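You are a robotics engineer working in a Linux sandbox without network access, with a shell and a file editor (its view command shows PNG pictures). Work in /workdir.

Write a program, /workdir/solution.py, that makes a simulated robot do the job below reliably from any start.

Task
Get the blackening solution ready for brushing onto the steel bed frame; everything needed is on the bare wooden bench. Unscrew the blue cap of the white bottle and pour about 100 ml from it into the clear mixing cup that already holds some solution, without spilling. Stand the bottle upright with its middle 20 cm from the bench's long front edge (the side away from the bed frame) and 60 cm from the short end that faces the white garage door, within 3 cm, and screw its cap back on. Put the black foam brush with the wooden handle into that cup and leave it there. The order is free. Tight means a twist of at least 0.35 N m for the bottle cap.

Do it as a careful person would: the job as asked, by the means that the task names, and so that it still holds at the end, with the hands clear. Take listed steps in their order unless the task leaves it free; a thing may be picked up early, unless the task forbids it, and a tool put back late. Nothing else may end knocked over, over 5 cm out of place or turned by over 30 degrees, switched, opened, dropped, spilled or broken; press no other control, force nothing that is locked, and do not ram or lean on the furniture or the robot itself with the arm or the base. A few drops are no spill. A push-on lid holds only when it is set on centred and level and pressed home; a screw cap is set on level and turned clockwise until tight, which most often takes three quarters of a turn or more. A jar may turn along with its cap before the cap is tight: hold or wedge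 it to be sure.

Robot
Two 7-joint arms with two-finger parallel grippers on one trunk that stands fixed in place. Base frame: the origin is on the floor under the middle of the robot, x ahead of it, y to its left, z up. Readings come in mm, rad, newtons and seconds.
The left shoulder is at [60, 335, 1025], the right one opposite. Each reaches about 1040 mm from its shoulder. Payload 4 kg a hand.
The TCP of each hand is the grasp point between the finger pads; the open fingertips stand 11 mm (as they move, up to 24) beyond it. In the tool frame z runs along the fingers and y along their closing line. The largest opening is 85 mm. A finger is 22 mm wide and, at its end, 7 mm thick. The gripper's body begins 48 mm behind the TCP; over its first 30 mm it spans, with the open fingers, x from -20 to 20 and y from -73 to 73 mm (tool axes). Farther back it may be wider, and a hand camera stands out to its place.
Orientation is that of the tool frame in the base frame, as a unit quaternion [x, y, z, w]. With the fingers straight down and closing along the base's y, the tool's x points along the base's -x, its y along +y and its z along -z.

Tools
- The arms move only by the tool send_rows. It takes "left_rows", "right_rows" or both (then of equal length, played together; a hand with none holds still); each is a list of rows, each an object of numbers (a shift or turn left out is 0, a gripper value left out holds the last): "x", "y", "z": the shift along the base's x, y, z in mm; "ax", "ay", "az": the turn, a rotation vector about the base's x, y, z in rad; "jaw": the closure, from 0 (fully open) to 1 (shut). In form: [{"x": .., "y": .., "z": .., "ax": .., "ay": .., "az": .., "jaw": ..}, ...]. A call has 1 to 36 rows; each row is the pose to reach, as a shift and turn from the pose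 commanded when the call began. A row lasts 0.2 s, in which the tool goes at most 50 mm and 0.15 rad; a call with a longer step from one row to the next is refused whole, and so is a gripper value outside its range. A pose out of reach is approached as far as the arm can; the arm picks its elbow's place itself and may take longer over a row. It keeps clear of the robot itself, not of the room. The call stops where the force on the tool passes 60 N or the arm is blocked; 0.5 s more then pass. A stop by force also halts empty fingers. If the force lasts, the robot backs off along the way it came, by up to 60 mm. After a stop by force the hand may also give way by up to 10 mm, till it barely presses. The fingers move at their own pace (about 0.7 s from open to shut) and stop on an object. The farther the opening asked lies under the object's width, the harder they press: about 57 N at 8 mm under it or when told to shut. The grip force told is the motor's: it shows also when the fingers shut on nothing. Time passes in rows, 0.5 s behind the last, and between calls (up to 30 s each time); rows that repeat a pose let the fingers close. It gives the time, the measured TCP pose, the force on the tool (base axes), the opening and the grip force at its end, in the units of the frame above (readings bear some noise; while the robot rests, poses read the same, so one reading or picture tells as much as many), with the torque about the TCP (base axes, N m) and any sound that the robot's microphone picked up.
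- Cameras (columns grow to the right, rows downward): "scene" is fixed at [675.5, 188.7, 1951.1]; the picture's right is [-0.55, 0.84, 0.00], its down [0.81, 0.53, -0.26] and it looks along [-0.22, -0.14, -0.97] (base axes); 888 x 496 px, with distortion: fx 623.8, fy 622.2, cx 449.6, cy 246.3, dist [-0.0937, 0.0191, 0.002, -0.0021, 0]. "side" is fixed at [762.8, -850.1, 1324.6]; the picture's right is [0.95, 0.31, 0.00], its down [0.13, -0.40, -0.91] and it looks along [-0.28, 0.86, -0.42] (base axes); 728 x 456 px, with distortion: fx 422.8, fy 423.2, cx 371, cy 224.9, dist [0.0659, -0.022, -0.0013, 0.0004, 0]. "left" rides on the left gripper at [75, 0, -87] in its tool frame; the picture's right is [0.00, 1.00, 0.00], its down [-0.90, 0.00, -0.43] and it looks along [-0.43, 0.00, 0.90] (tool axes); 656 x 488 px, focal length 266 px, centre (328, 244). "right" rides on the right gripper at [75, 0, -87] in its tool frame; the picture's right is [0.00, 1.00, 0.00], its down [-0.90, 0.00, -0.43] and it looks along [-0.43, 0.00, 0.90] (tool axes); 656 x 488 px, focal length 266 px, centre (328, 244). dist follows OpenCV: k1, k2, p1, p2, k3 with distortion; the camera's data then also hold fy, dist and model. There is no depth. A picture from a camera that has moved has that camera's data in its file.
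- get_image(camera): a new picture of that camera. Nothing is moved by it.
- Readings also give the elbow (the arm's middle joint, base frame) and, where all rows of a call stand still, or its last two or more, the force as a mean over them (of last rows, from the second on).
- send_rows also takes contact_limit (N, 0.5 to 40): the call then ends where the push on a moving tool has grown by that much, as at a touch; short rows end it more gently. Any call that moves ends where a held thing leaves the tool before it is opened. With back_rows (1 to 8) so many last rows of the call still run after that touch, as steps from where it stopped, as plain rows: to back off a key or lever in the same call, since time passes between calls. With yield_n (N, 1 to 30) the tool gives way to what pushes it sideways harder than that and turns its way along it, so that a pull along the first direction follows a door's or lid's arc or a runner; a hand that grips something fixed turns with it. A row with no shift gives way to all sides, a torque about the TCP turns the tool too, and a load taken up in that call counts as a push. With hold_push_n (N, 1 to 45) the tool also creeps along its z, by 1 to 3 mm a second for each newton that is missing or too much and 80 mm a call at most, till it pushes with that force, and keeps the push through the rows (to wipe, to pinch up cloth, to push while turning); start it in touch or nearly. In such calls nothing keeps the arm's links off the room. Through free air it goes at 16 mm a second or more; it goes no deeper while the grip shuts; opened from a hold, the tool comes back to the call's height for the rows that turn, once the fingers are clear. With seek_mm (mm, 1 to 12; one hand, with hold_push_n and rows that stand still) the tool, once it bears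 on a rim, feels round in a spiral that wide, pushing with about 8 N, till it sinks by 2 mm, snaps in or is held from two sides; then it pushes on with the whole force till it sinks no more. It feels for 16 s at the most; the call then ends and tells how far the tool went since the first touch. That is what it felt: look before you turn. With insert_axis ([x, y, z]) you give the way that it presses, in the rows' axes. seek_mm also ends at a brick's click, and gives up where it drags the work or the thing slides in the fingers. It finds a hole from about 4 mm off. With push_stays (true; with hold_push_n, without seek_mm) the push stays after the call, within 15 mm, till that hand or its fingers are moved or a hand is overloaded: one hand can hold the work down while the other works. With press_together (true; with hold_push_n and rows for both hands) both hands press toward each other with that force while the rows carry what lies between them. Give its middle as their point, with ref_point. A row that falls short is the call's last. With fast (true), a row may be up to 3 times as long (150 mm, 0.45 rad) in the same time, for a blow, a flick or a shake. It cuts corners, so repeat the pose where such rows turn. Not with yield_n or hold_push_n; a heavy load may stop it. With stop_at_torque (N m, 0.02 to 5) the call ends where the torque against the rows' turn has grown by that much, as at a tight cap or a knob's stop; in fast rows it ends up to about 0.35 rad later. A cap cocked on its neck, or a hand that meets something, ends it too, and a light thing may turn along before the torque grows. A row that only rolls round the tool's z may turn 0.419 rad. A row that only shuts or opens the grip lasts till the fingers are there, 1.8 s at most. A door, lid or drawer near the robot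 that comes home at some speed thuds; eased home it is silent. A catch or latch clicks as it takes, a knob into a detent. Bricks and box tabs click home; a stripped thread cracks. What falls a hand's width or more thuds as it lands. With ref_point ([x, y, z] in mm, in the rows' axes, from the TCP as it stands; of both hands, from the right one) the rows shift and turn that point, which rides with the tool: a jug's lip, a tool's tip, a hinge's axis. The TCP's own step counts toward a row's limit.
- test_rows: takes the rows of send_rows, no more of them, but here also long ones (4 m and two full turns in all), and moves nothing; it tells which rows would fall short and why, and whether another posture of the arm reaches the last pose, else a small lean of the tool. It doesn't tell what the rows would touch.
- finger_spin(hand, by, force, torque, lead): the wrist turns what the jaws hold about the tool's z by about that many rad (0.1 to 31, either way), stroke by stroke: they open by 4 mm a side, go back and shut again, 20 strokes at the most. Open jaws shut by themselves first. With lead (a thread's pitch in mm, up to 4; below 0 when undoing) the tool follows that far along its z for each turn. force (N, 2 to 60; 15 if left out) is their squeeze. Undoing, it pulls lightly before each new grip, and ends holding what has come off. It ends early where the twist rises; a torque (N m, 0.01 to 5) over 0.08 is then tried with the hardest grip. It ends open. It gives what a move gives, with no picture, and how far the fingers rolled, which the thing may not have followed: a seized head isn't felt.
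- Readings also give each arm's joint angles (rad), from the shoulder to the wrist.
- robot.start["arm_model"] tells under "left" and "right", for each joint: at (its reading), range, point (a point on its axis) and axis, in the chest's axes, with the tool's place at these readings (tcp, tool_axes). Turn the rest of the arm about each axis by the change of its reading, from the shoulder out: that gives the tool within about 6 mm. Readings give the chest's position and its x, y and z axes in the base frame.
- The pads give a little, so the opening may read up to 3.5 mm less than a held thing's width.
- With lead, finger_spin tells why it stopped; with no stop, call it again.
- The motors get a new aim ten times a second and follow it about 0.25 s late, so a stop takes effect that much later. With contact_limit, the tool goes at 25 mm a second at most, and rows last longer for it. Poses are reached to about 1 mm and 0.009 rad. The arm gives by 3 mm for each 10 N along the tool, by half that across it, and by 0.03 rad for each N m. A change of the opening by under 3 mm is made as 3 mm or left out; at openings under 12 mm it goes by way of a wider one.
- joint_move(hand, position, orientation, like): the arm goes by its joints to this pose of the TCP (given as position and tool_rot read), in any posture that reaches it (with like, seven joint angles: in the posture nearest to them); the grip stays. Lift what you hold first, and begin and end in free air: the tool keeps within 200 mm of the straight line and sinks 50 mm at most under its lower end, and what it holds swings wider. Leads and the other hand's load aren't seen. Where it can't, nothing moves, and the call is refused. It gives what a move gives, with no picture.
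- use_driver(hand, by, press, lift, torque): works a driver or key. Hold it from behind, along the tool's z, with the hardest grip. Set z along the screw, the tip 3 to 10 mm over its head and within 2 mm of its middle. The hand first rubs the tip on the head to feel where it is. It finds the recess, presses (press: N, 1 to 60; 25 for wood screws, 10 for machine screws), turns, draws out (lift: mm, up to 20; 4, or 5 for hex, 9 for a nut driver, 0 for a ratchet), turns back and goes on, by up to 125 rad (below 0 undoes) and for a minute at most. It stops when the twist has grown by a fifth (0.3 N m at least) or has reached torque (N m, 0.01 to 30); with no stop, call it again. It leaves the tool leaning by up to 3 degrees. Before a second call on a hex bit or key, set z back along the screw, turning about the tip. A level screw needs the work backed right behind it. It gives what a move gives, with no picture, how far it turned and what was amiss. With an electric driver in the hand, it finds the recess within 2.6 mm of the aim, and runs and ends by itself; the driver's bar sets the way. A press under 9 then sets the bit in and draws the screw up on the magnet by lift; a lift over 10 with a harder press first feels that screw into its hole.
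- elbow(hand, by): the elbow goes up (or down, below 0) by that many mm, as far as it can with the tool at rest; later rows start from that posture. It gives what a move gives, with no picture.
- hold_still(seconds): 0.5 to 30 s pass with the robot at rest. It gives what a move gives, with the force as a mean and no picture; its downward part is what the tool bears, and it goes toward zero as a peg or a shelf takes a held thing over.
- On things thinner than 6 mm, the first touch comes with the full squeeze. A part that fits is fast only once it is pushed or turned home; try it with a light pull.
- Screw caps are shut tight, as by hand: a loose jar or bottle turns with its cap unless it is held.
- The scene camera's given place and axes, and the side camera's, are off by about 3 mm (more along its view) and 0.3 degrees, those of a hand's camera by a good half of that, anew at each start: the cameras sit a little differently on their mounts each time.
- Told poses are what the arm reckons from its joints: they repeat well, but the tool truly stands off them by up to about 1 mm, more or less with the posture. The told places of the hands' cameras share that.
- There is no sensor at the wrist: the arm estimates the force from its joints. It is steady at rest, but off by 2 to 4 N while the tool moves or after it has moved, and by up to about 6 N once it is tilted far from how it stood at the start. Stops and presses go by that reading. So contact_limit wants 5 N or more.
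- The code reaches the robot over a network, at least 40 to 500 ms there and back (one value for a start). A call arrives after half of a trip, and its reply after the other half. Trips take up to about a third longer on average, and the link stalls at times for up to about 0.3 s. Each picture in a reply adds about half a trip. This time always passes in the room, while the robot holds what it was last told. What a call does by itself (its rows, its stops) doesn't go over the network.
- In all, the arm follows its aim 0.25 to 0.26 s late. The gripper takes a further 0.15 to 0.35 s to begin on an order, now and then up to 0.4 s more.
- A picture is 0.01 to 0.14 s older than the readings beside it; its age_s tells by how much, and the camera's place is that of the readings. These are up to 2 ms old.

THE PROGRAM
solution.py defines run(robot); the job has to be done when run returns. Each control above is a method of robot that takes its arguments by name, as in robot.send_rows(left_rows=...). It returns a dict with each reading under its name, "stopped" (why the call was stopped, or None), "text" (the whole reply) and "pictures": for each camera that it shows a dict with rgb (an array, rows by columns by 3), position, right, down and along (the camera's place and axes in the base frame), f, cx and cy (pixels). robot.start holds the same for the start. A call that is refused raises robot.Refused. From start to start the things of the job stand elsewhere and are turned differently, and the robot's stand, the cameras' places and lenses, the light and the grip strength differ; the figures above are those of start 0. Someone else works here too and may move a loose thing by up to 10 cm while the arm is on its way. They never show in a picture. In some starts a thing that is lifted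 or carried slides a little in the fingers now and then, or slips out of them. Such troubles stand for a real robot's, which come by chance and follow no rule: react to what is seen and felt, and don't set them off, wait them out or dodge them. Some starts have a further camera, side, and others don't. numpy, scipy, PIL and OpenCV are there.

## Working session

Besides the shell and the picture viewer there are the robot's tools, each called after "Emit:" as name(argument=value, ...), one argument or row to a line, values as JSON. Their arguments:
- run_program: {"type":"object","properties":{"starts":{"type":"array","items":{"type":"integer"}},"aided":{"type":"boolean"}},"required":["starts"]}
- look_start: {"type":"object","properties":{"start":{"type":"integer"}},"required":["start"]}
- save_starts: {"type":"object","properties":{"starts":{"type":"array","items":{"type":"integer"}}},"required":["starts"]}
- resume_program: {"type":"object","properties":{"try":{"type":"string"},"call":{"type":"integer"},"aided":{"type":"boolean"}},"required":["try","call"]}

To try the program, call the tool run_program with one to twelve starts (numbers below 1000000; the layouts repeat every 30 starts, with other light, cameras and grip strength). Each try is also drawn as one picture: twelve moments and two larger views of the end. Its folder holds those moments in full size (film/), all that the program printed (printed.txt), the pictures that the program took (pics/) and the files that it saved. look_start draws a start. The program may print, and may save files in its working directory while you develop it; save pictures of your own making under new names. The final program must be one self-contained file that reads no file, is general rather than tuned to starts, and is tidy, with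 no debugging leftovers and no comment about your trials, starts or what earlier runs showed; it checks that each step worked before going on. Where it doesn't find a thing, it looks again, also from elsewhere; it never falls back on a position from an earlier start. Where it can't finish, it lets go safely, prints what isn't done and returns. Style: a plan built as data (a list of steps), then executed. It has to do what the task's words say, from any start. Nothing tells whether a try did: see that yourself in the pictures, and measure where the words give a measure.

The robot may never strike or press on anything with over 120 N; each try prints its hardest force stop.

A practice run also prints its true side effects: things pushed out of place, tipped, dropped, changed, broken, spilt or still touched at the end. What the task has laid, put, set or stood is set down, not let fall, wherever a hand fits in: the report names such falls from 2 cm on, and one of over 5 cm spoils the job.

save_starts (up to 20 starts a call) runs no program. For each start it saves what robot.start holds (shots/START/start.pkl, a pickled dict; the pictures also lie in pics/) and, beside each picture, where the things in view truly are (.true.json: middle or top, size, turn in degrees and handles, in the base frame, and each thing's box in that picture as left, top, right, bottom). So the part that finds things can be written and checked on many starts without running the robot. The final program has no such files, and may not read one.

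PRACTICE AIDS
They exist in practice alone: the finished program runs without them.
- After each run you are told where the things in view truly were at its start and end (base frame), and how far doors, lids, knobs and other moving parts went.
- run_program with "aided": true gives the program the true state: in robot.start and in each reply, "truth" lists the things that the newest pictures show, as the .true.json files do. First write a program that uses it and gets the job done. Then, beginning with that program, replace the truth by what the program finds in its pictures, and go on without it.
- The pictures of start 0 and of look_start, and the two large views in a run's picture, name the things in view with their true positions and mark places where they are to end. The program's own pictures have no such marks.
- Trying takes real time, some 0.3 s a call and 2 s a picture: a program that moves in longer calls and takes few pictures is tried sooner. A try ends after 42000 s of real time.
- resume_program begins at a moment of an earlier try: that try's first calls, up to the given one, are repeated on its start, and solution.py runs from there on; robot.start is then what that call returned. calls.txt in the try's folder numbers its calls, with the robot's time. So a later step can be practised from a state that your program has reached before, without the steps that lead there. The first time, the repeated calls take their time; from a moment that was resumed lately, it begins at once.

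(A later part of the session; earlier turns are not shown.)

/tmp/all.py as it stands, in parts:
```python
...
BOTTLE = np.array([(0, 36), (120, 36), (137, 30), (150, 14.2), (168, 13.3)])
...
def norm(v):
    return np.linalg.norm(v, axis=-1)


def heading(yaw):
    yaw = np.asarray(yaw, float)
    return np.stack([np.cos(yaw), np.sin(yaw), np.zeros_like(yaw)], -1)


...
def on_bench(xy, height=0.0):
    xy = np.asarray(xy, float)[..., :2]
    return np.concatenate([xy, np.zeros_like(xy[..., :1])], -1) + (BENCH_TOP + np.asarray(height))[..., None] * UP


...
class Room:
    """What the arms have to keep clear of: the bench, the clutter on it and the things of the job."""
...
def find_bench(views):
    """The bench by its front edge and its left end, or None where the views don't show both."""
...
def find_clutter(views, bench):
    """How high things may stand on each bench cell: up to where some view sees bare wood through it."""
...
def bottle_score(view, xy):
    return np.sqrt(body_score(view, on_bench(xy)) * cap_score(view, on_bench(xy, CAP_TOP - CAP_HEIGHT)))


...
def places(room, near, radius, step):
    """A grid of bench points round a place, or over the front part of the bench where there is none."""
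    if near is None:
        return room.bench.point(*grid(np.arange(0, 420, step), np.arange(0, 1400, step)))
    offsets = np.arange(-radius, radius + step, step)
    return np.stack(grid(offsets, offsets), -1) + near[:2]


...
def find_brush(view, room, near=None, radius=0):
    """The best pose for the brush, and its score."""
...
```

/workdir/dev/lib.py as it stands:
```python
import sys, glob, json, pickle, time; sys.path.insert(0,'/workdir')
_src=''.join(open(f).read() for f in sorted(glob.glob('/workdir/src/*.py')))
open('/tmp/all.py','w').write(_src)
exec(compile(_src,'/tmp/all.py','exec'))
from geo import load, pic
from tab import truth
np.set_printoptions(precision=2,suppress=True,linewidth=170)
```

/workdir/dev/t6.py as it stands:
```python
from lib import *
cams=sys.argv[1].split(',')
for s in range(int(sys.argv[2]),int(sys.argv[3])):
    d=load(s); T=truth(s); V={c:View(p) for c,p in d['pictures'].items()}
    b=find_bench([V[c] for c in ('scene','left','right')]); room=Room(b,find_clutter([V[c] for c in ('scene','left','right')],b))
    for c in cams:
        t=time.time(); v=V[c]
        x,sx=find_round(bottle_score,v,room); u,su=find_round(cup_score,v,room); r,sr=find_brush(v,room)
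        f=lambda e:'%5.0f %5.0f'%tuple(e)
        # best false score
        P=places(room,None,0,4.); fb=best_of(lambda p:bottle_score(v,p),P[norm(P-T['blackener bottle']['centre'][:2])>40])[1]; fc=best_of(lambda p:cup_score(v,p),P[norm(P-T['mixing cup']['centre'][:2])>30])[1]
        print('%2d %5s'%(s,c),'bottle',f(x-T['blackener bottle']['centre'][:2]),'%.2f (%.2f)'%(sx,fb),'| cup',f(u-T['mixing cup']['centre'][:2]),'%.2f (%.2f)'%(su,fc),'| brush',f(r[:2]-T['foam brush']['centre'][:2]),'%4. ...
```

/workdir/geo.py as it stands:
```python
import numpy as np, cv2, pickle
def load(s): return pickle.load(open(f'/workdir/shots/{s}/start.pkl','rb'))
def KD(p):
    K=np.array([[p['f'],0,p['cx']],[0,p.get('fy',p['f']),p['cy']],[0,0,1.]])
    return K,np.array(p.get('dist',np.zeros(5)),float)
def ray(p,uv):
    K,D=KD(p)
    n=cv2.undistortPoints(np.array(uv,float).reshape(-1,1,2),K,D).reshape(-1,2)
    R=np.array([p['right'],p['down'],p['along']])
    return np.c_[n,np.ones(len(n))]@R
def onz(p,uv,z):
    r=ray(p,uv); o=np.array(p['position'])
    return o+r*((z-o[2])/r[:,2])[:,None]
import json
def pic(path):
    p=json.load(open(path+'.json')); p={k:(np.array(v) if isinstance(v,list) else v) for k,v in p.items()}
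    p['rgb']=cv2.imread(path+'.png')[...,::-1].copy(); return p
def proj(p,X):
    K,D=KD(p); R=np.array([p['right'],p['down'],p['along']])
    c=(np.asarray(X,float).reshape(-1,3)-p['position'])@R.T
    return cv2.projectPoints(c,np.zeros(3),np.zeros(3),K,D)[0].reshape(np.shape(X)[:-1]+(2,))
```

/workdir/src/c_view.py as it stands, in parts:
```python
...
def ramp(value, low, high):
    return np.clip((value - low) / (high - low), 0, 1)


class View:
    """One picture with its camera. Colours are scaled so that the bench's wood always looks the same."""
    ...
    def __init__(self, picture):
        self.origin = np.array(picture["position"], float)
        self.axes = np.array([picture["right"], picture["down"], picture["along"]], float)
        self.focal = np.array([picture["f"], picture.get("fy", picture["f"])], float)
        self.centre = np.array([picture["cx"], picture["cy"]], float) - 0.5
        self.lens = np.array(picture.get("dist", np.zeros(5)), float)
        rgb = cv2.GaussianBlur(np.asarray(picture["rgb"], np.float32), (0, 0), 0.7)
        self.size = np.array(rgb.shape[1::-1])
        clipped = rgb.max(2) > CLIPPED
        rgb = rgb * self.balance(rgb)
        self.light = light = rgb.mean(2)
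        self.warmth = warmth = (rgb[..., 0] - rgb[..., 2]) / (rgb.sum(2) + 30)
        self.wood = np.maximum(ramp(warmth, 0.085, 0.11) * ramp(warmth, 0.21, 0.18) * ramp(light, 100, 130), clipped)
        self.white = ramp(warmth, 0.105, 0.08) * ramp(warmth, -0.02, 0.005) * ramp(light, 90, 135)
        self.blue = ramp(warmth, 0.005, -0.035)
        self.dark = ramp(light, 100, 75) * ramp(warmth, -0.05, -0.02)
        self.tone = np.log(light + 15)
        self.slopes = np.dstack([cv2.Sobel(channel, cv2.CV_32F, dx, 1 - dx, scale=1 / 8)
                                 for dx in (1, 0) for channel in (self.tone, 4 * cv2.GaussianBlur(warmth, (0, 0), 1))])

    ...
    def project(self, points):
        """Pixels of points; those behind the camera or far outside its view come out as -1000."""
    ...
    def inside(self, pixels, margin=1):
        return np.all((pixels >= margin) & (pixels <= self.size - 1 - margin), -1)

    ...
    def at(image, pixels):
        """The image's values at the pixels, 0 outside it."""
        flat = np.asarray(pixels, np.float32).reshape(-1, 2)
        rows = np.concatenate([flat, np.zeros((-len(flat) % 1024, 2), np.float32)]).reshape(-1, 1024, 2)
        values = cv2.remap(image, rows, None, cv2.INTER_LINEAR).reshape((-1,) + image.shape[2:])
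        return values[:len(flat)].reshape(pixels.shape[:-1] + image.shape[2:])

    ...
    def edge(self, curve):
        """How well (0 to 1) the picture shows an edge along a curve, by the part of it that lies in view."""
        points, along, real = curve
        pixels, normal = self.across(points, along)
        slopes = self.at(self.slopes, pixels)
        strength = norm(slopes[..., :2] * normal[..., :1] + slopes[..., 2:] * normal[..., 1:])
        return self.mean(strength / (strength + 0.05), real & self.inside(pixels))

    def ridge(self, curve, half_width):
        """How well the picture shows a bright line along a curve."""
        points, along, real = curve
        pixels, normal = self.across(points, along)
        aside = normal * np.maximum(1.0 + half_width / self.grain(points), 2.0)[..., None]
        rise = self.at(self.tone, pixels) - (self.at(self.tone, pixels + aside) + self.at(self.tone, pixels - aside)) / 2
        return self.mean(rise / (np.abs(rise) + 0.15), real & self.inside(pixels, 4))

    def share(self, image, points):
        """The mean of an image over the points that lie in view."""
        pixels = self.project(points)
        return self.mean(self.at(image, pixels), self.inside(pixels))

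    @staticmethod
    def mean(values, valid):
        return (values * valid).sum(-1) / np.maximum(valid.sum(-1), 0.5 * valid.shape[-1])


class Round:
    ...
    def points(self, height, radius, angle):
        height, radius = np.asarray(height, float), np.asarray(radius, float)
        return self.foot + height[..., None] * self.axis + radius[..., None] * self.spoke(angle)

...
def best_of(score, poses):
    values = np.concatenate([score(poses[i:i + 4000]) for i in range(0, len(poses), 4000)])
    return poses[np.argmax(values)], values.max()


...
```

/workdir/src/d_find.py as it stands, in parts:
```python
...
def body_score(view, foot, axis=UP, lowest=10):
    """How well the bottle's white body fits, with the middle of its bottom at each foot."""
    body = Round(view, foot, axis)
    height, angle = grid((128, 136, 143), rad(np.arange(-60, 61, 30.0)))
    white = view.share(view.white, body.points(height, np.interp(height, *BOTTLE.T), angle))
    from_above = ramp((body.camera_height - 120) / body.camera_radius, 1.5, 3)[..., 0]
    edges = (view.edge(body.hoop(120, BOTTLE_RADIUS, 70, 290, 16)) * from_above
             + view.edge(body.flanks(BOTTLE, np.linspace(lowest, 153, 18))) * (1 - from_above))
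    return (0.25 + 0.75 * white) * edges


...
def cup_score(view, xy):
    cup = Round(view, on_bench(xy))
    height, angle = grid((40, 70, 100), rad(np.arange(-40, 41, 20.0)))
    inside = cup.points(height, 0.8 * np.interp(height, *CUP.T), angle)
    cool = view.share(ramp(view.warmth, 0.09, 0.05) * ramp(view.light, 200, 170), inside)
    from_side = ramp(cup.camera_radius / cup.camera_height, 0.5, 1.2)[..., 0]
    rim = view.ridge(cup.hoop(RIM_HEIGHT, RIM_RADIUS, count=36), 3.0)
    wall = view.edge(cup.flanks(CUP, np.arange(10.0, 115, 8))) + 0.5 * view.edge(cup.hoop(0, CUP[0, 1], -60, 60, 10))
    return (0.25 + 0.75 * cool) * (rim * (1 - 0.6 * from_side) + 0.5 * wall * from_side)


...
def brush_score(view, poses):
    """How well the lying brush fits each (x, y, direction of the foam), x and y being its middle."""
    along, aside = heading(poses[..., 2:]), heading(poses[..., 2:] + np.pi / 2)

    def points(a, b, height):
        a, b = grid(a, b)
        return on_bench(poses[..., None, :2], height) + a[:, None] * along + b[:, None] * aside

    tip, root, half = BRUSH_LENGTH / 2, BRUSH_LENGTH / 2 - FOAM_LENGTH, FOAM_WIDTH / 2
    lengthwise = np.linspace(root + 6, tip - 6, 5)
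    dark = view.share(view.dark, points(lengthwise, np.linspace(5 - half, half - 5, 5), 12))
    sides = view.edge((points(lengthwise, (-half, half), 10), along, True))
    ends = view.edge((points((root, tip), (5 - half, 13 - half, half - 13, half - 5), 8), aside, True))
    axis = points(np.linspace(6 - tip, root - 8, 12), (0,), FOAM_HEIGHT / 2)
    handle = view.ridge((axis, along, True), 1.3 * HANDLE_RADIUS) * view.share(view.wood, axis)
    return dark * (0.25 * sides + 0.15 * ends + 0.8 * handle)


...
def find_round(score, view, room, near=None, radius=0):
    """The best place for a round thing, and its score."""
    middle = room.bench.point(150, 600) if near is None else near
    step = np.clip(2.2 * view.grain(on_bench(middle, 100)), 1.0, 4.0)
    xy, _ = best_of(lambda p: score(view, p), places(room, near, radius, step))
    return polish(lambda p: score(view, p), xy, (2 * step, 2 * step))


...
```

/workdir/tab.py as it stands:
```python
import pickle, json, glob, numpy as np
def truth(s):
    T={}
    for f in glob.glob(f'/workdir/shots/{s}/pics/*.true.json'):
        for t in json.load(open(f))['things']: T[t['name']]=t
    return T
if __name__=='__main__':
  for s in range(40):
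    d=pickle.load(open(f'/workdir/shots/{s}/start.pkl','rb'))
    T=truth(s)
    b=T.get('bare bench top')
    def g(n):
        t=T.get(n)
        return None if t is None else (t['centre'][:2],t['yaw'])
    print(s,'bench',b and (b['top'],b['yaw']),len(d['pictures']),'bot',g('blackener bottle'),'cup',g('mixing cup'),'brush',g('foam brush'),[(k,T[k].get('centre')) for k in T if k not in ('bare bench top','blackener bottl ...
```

```bash
cd /workdir/dev; cat > t7.py <<'E'
from lib import *
ims=[]
for s in (3,4,15,25,23,6):
    d=load(s); T=truth(s); V={c:View(p) for c,p in d['pictures'].items()}
    b=find_bench([V[c] for c in ('scene','left','right')]); room=Room(b,find_clutter([V[c] for c in ('scene','left','right')],b)); v=V['scene']
    im=d['pictures']['scene']['rgb'][...,::-1].copy()
    P=places(room,None,0,4.); fb=best_of(lambda p:bottle_score(v,p),P[norm(P-T['blackener bottle']['centre'][:2])>40])[0]
    cv2.circle(im,tuple(v.project(on_bench(fb,171)).astype(int)),9,(0,0,255),1)
    r,sr=find_brush(v,room); a,c=v.project(on_bench(r[:2]+np.array([[-87],[87]])*heading(r[2])[:2],8)).astype(int); cv2.line(im,tuple(a),tuple(c),(0,255,0),1)
    ims.append(im)
cv2.imwrite('../pics/z.png',np.vstack([np.hstack(ims[i:i+2]) for i in (0,2,4)]))
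E
python3 t7.py
```

```text
(no output)
```

View /workdir/pics/z.png

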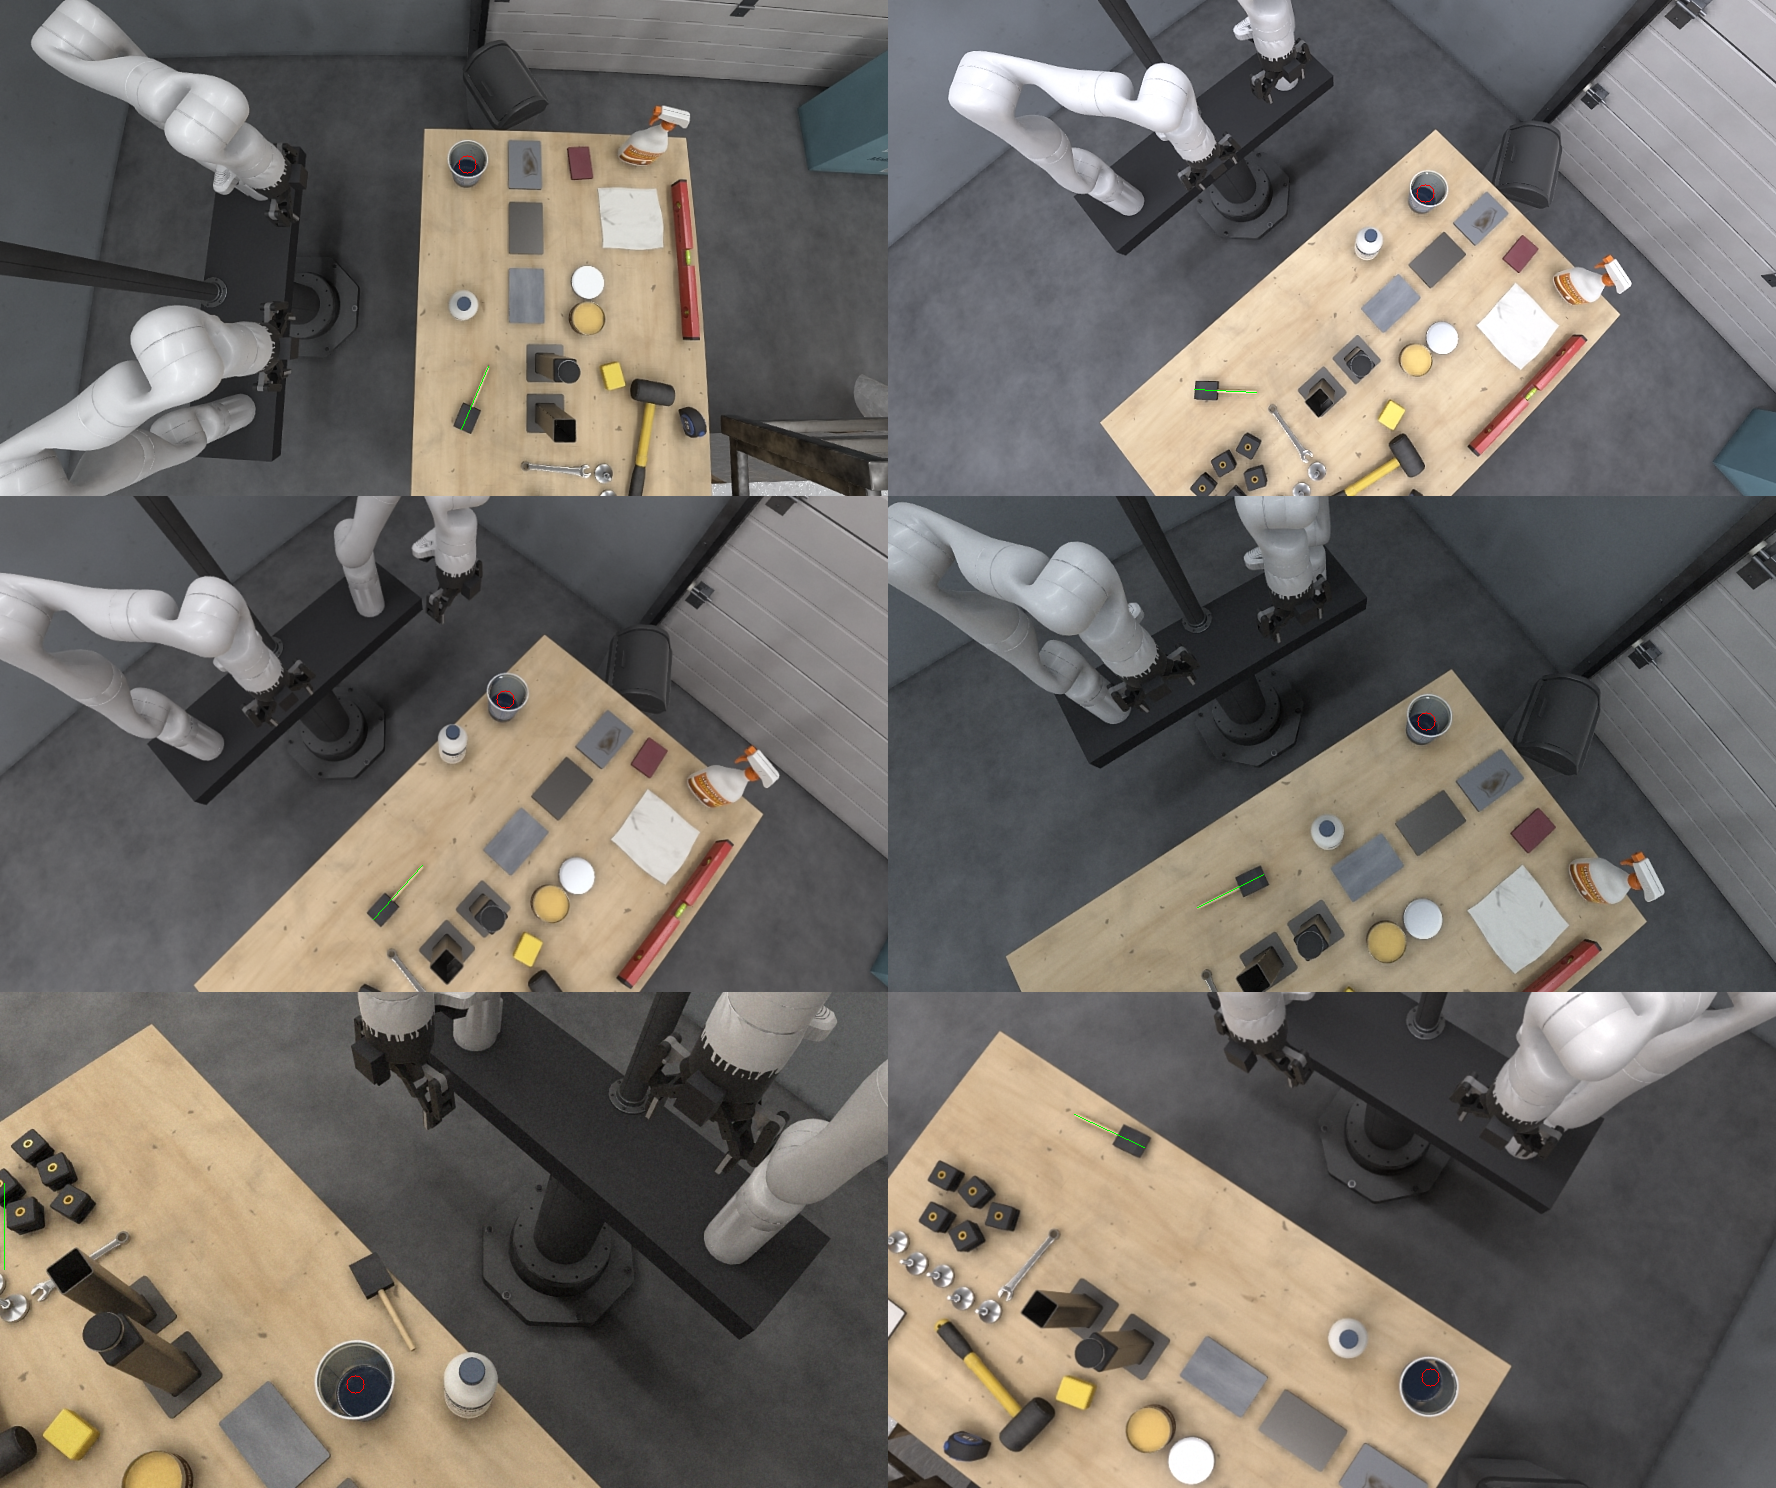

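```bash
cd /workdir; python3 - <<'E'
s=open('src/c_view.py').read()
s=s.replace("return self.mean(rise / (np.abs(rise) + 0.15), real & self.inside(pixels, 4))","return self.mean(rise / (np.abs(rise) + 0.15), real & self.inside(pixels + aside) & self.inside(pixels - aside))")
s=s.replace("return self.mean(strength / (strength + 0.05), real & self.inside(pixels))","return self.mean(strength / (strength + 0.05), real & self.inside(pixels))")
s=s.replace('''        return self.mean(self.at(image, pixels), self.inside(pixels))
''','''        return self.mean(self.at(image, pixels), self.inside(pixels), 0.9)
''').replace('''    def mean(values, valid):
        return (values * valid).sum(-1) / np.maximum(valid.sum(-1), 0.5 * valid.shape[-1])''','''    def mean(values, valid, least=0.6):
        return (values * valid).sum(-1) / np.maximum(valid.sum(-1), least * valid.shape[-1])''')
s=s.replace('''        self.dark =''','''        self.cool = ramp(warmth, 0.09, 0.05) * ramp(light, 200, 170)
        self.dark =''')
open('src/c_view.py','w').write(s)
s=open('src/d_find.py').read()
s=s.replace("view.share(ramp(view.warmth, 0.09, 0.05) * ramp(view.light, 200, 170), inside)","view.share(view.cool, inside)")
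s=s.replace("    white = view.share(view.white, body.points(height, np.interp(height, *BOTTLE.T), angle))\n    from_above = ramp((body.camera_height - 120) / body.camera_radius, 1.5, 3)[..., 0]\n",
"    from_above = ramp((body.camera_height - 120) / body.camera_radius, 1.5, 3)[..., 0]\n    angle = angle * (1 + from_above[..., None])\n    white = view.share(view.white, body.points(height, np.interp(height, *BOTTLE.T), angle))\n")
s=s.replace("return (0.25 + 0.75 * white) * edges","return (0.2 + 0.8 * white ** 2) * edges")
s=s.replace("return dark * (0.25","return dark ** 2 * (0.25")
open('src/d_find.py','w').write(s)
E
cd dev; python3 t6.py scene 0 40 | awk '{print $1,$4,$5,$6,$7,"|",$12,$13,"|",$16,$17,$18,$19}' | paste - - ; cat > t8.py <<'E'
from lib import *
d=load(0); V={c:View(p) for c,p in d['pictures'].items()}
b=find_bench([V[c] for c in ('scene','left','right')]); room=Room(b,find_clutter([V[c] for c in ('scene','left','right')],b))
P='../runs/004_start0/pics/'
for f in ('004_left','008_left','010_left','015_right','017_right','020_right','000_left','000_right'):
    v=View(pic(P+f)); t=time.time(); print(f,find_round(bottle_score,v,room,np.array([640,30.]),130),round(time.time()-t,1), find_brush(v,room,np.array([607,-312.]),60) if 'right' in f else '')
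P='../runs/005_start0/pics/'
for f in ('045_right','047_right','000_left','000_right'):
    v=View(pic((P if f[1]!='0' else '../shots/0/pics/')+f)); t=time.time(); print(f,find_round(cup_score,v,room,np.array([600,300.]),130),round(time.time()-t,1))
E
python3 t8.py
```

```text
0 1 2 0.78 (0.23) | 0.79 (0.14) | 2 2 0 0.93	1 -2 6 0.78 (0.31) | 0.69 (0.17) | -3 5 -1 0.89
2 -1 1 0.80 (0.20) | 0.74 (0.12) | -0 0 1 0.89	3 2 -9 0.78 (0.38) | 0.68 (0.18) | 3 -8 -0 0.87
4 3 -9 0.75 (0.42) | 0.66 (0.23) | 3 -8 -1 0.86	5 1 -7 0.73 (0.24) | 0.72 (0.17) | -3 -7 0 0.85
6 7 0 0.76 (0.22) | 0.76 (0.14) | 6 2 -1 0.83	7 0 8 0.78 (0.21) | 0.80 (0.13) | 1 9 -1 0.90
8 -2 2 0.76 (0.34) | 0.70 (0.17) | -4 4 -1 0.88	9 -1 -1 0.77 (0.23) | 0.78 (0.13) | 1 -5 1 0.92
10 2 -1 0.75 (0.31) | 0.69 (0.17) | 1 -2 0 0.88	11 2 3 0.79 (0.27) | 0.71 (0.15) | 3 1 1 0.88
12 -3 0 0.75 (0.25) | 0.72 (0.16) | -0 -1 1 0.89	13 -3 1 0.74 (0.32) | 0.68 (0.18) | -4 2 1 0.89
14 6 1 0.78 (0.24) | 0.76 (0.15) | 7 0 -1 0.87	15 1 -6 0.77 (0.47) | 0.72 (0.17) | -1 -3 -0 0.84
16 8 -4 0.80 (0.24) | 0.78 (0.14) | 8 -5 1 0.85	17 2 1 0.78 (0.21) | 0.75 (0.11) | 3 2 -1 0.90
18 -4 6 0.79 (0.20) | 0.79 (0.16) | -4 6 1 0.88	19 5 -4 0.77 (0.41) | 0.68 (0.18) | 6 -5 0 0.86
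20 -1 2 0.79 (0.28) | 0.68 (0.19) | -2 2 -1 0.81	21 8 1 0.77 (0.33) | 0.66 (0.15) | 5 2 0 0.84
22 -8 0 0.74 (0.24) | 0.75 (0.22) | -8 1 -0 0.88	23 -0 -0 0.79 (0.24) | 0.77 (0.25) | 0 1 -1 0.87
24 -1 -3 0.78 (0.26) | 0.79 (0.19) | 5 -7 0 0.88	25 -1 -1 0.75 (0.39) | 0.64 (0.17) | -2 -2 0 0.88
26 4 2 0.78 (0.21) | 0.79 (0.14) | 6 4 -0 0.89	27 -6 -2 0.79 (0.25) | 0.77 (0.13) | -4 -3 -0 0.91
28 4 -5 0.74 (0.20) | 0.77 (0.17) | 4 -3 -1 0.90	29 -7 -4 0.78 (0.43) | 0.71 (0.21) | -6 0 0 0.82
30 9 -3 0.75 (0.36) | 0.63 (0.13) | 11 -2 -0 0.91	31 4 4 0.79 (0.21) | 0.78 (0.19) | 4 2 0 0.91
32 2 -5 0.79 (0.47) | 0.68 (0.24) | 3 -5 1 0.88	33 -3 1 0.77 (0.40) | 0.65 (0.20) | -2 3 -1 0.86
34 4 2 0.74 (0.22) | 0.75 (0.12) | 6 2 -1 0.88	35 5 -6 0.75 (0.42) | 0.63 (0.23) | 4 -0 0 0.82
36 5 -3 0.77 (0.37) | 0.69 (0.20) | 4 -1 -0 0.84	37 7 -2 0.73 (0.33) | 0.70 (0.19) | 7 -2 -1 0.90
38 8 5 0.79 (0.24) | 0.72 (0.22) | 8 6 -1 0.89	39 -1 1 0.76 (0.24) | 0.77 (0.16) | -1 -0 1 0.90
004_left (array([600.51, -16.54]), np.float64(0.5677055430230546)) 0.5 
008_left (array([601.09, -17.08]), np.float64(0.5583955437720166)) 0.9 
010_left (array([601.24, -17.22]), np.float64(0.5255965379587603)) 1.5 
015_right (array([602.14, -19.34]), np.float64(0.5703019845778653)) 0.4 (array([ 594.5 , -515.02,    2.31]), np.float64(0.5307057967745032))
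017_right (array([602.02, -18.97]), np.float64(0.5524922878954704)) 0.7 (array([ 607.58, -310.37,    3.83]), np.float64(0.8031259393394066))
020_right (array([602.59, -19.16]), np.float64(0.5710777394507973)) 0.9 (array([ 621.64, -297.28,    3.78]), np.float64(0.6650282027637364))
000_left (array([600.85, -21.76]), np.float64(0.4416827286238185)) 0.1 
000_right (array([596.13, -19.34]), np.float64(0.6858364709616495)) 0.1 (array([ 603.33, -311.48,    3.78]), np.float64(0.8852600092919694))
045_right (array([561.62, 336.98]), np.float64(0.6764026518139181)) 0.3
047_right (array([570.44, 422.04]), np.float64(0.41868539907326746)) 0.3
000_left (array([564.14, 336.59]), np.float64(0.4660092423745975)) 0.1
000_right (array([559.47, 337.04]), np.float64(0.8023988382753493)) 0.1
```

```bash
cd /workdir; ls; ls src dev runs; cat src/a_head.py src/b_arm.py
```

```text
dev
geo.py
pics
runs
shots
solution.py
src
start0
tab.py
dev:
base.py
e1.py
e2.py
lib.py
mk.sh
mont.py
t1.py
t2.py
t3.py
t4.py
t5.py
t6.py
t7.py
t8.py

runs:
003_start4
004_start0
005_start0

src:
a_head.py
b_arm.py
c_view.py
d_find.py
"""Gets the blackening solution ready: uncap the bottle, pour 100 ml, cap it, stand it in its place, put the brush in.

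The left hand holds the bottle from the side. The right hand works the cap, watches the level in the cup with its
camera while the left one pours, and handles the brush. Lengths are in mm and angles in rad, in the base frame.
"""
from collections import namedtuple

import cv2
import numpy as np
from scipy import ndimage
from scipy.optimize import least_squares
from scipy.spatial.transform import Rotation

# What is asked.
POUR_ML = 100.0
GOAL_FROM_FRONT, GOAL_FROM_END = 200.0, 600.0
CAP_TWIST = 0.55

# The things. Outlines are (height, radius).
BENCH_TOP = 800.0
BOTTLE = np.array([(0, 36), (120, 36), (137, 30), (150, 14.2), (168, 13.3)])
BOTTLE_RADIUS, NECK_TOP, NECK_RADIUS = 36.0, 168.0, 13.3
CAP_TOP, CAP_HEIGHT, CAP_RADIUS = 171.0, 16.0, 16.5
CUP = np.array([(0, 38.5), (60, 43.5), (118, 49.0)])
RIM_HEIGHT, RIM_RADIUS = 122.0, 51.0
BRUSH_LENGTH, FOAM_LENGTH, FOAM_WIDTH, FOAM_HEIGHT, HANDLE_RADIUS = 175.0, 65.0, 50.0, 16.0, 5.5

UP = np.array([0.0, 0.0, 1.0])
rad = np.radians


class Trouble(Exception):
    """A step did not work."""


# ---------------------------------------------------------------- geometry

def norm(v):
    return np.linalg.norm(v, axis=-1)


def heading(yaw):
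    yaw = np.asarray(yaw, float)
    return np.stack([np.cos(yaw), np.sin(yaw), np.zeros_like(yaw)], -1)


def wrap(angle):
    return (angle + np.pi) % (2 * np.pi) - np.pi


def turn(axis, angle):
    """Rotation matrices about unit axes; both arguments broadcast."""
    v = np.asarray(axis, float) * np.asarray(angle, float)[..., None]
    return Rotation.from_rotvec(v.reshape(-1, 3)).as_matrix().reshape(v.shape + (3,))


def turn_vector(R):
    return Rotation.from_matrix(R.reshape(-1, 3, 3)).as_rotvec().reshape(R.shape[:-1])


def apply(R, v):
    return (R @ np.asarray(v, float)[..., None])[..., 0]


def tool_axes(yaw, pitch, roll=0.0):
    """The tool pointing toward yaw, pitch below level; unrolled, its camera is on top."""
    return turn(UP, yaw) @ turn((0, 1, 0), np.pi / 2 + np.asarray(pitch)) @ turn(UP, np.pi + np.asarray(roll))


def on_bench(xy, height=0.0):
    xy = np.asarray(xy, float)[..., :2]
    return np.concatenate([xy, np.zeros_like(xy[..., :1])], -1) + (BENCH_TOP + np.asarray(height))[..., None] * UP


def grid(*axes):
    """All combinations of the values, one flat array for each axis."""
    return [a.ravel() for a in np.meshgrid(*axes, indexing="ij")]


def place_balls(balls, p, R):
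    """Balls (x, y, z, radius) of a body, with that body at the poses p, R."""
    centres = p[..., None, :] + balls[:, :3] @ np.swapaxes(R, -1, -2)
    return np.concatenate([centres, np.broadcast_to(balls[:, 3:], centres.shape[:-1] + (1,))], -1)


def finger_reach(opening):
    """How far the fingertips stand beyond the TCP."""
    return np.sqrt(57.15 ** 2 - (opening / 2 - 5.2) ** 2) - 32.3


def hand_balls(opening, fingers=True):
    """The hand and wrist as balls in the tool frame."""
    half, tip = opening / 2, finger_reach(opening)
    balls = [(0, 0, -70, 26), (0, 0, -104, 40), (0, 0, -140, 43), (80, 0, -101, 22), (-46, 0, -101, 24),
             (0, 0, -185, 48), (0, 0, -230, 48), (0, 0, -270, 50), (0, 0, -310, 58)]
    for s in (-1, 1):
        balls += [(64, 26 * s, -153, 24), (0, (half + 15) * s, tip - 56, 21), (0, (38 + 0.4 * half) * s, -76, 22)]
        if fingers:
            balls += [(0, (half + 4) * s, tip - 9, 12), (0, (half + 6) * s, tip - 29, 13)]
    return np.array(balls, float)


class Arm:
    """One arm's kinematics, from the model that the robot tells."""

    def __init__(self, start, name):
        model = start["arm_model"][name]
        axes, chest = np.array(start["chest axes"]), np.array(start["chest position"])
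        self.zero = np.array(model["at"])
        self.limit = np.array(model["range"])[:, 1]
        self.points = np.array(model["point"]) @ axes + chest
        self.axes = np.array(model["axis"]) @ axes
        self.axes /= norm(self.axes)[:, None]
        self.tcp = np.array(model["tcp"]) @ axes + chest
        self.tool = Rotation.from_matrix((np.array(model["tool_axes"]) @ axes).T).as_matrix()
        self.shoulder = np.append(self.points[0, :2], self.points[1, 2])
        links = np.diff([self.points[1], self.points[3], self.points[5], self.tcp], axis=0)
        self.lengths = norm(links)
        self.sense = np.ones(7)
        self.sense[::2] = np.sign(np.sum(self.axes[::2] * np.vstack([UP, links]), 1))

    def forward(self, q):
        """TCP, tool axes and elbow at these joint angles."""
        R, shift = np.eye(3), np.zeros(3)
        for j in range(7):
            point = apply(R, self.points[j]) + shift
            if j == 3:
                elbow = point
            R = R @ turn(self.axes[j], q[..., j] - self.zero[j])
            shift = point - apply(R, self.points[j])
        return apply(R, self.tcp) + shift, R @ self.tool, elbow

    def solve(self, p, R):
        """Joint angles with the elbow up, the elbow, and the ease: how far (mm) the pose is from any limit."""
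        upper, fore, tool = self.lengths
        span = p - tool * R[..., 2] - self.shoulder
        length = norm(span)
        q1 = np.arctan2(span[..., 1], span[..., 0])
        q4 = np.arccos(np.clip((length ** 2 - upper ** 2 - fore ** 2) / (2 * upper * fore), -1, 1))
        q2 = np.arctan2(norm(span[..., :2]), span[..., 2]) - np.arctan2(fore * np.sin(q4), upper + fore * np.cos(q4))
        M = np.swapaxes(turn(UP, q1) @ turn((0, 1, 0), q2 + q4), -1, -2) @ R @ turn(UP, np.pi)
        bend = np.where(M[..., 0, 2] < 0, -1.0, 1.0)
        q5 = np.arctan2(bend * M[..., 1, 2], bend * M[..., 0, 2])
        q6 = bend * np.arccos(np.clip(M[..., 2, 2], -1, 1))
        q7 = np.arctan2(bend * M[..., 2, 1], -bend * M[..., 2, 0])
        q = np.stack([q1, q2, np.zeros_like(q1), q4, q5, q6, q7], -1) * self.sense
        elbow = self.shoulder + upper * (np.sin(q2)[..., None] * heading(q1) + np.cos(q2)[..., None] * UP)
        ease = np.minimum(1.5 * (upper + fore - length), 150 * (self.limit - np.abs(q)).min(-1))
        return q, elbow, ease

    def balls(self, p, R, elbow, hand):
        """The hand's balls at these poses, with the forearm and the upper arm."""
        wrist = p - self.lengths[2] * R[..., 2]
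        share = np.array([0.25, 0.5, 0.75, 1.0])[:, None]
        centres = np.concatenate([wrist[..., None, :] + share * (elbow - wrist)[..., None, :],
                                  elbow[..., None, :] + 0.8 * share * (self.shoulder - elbow)[..., None, :]], -2)
        links = np.concatenate([centres, np.full(centres.shape[:-1] + (1,), 60.0)], -1)
        return np.concatenate([place_balls(hand, p, R), links], -2)


class Bench:
    """The bench top: its front corner on the garage door's side, and the direction away from its front edge."""

    def __init__(self, corner, yaw):
        self.corner, self.yaw = np.asarray(corner, float), yaw
        self.axes = np.array([heading(yaw)[:2], heading(yaw - np.pi / 2)[:2]])

    def point(self, from_front, from_end):
        return self.corner + np.stack([from_front, from_end], -1) @ self.axes

    def measure(self, xy):
        """Distances from the front edge and from the end."""
        return (np.asarray(xy)[..., :2] - self.corner) @ self.axes.T


class Room:
    """What the arms have to keep clear of: the bench, the clutter on it and the things of the job."""
    CELL, FIRST, SHAPE = 10.0, np.array([-100.0, -200.0, 0.0]), (75, 170, 50)

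    def __init__(self, bench, heights):
        self.bench = bench
        levels = np.arange(self.SHAPE[2]) * self.CELL
        self.distance = ndimage.distance_transform_edt(levels >= heights[..., None]) * self.CELL - self.CELL / 2
        self.bottle = self.cup = self.brush = self.cap = None

    @classmethod
    def cells(cls, bench):
        """The bench points that the clutter's heights belong to."""
        index = np.indices(cls.SHAPE[:2]) * cls.CELL
        return bench.point(index[0] + cls.FIRST[0], index[1] + cls.FIRST[1])

    def posts(self, skip):
        """The things of the job as upright cylinders (x, y, radius, height)."""
        posts = []
        if self.bottle is not None and "bottle" not in skip:
            posts += [(*self.bottle, BOTTLE_RADIUS, 140), (*self.bottle, CAP_RADIUS, CAP_TOP)]
        if self.cup is not None and "cup" not in skip:
            posts += [(*self.cup, RIM_RADIUS + 2, RIM_HEIGHT + 2)]
        if self.cap is not None and "cap" not in skip:
            posts += [(*self.cap, CAP_RADIUS, CAP_HEIGHT)]
        if self.brush is not None and "brush" not in skip:
            for along, radius in ((-78, 10), (-58, 10), (-38, 10), (-18, 10), (2, 10), (42, 31), (68, 31)):
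                posts += [(*(self.brush[:2] + along * heading(self.brush[2])[:2]), radius, FOAM_HEIGHT)]
        return posts

    def clearance(self, balls, skip=()):
        """The least gap between each set of balls and the room, leaving out what skip names."""
        flat, height = self.bench.measure(balls), balls[..., 2] - BENCH_TOP
        index = (np.concatenate([flat, height[..., None]], -1) - self.FIRST) / self.CELL
        gap = ndimage.map_coordinates(self.distance, np.moveaxis(index, -1, 0), order=1, mode="nearest")
        if "bench" not in skip:
            gap = np.minimum(gap, np.hypot(norm(np.minimum(flat, 0)), np.maximum(height, 0)))
        for x, y, radius, top in self.posts(skip):
            side, above = norm(balls[..., :2] - (x, y)) - radius, height - top
            outside = np.hypot(np.maximum(side, 0), np.maximum(above, 0))
            gap = np.minimum(gap, outside + np.minimum(np.maximum(side, above), 0))
        return (gap - balls[..., 3]).min(-1)


def gap_between(balls, others):
    """The least gap between each set of balls and one other set."""
    gap = np.full(balls.shape[:-2], np.inf)
    for other in others:
        gap = np.minimum(gap, (norm(balls[..., :3] - other[:3]) - balls[..., 3] - other[3]).min(-1))
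    return gap
```

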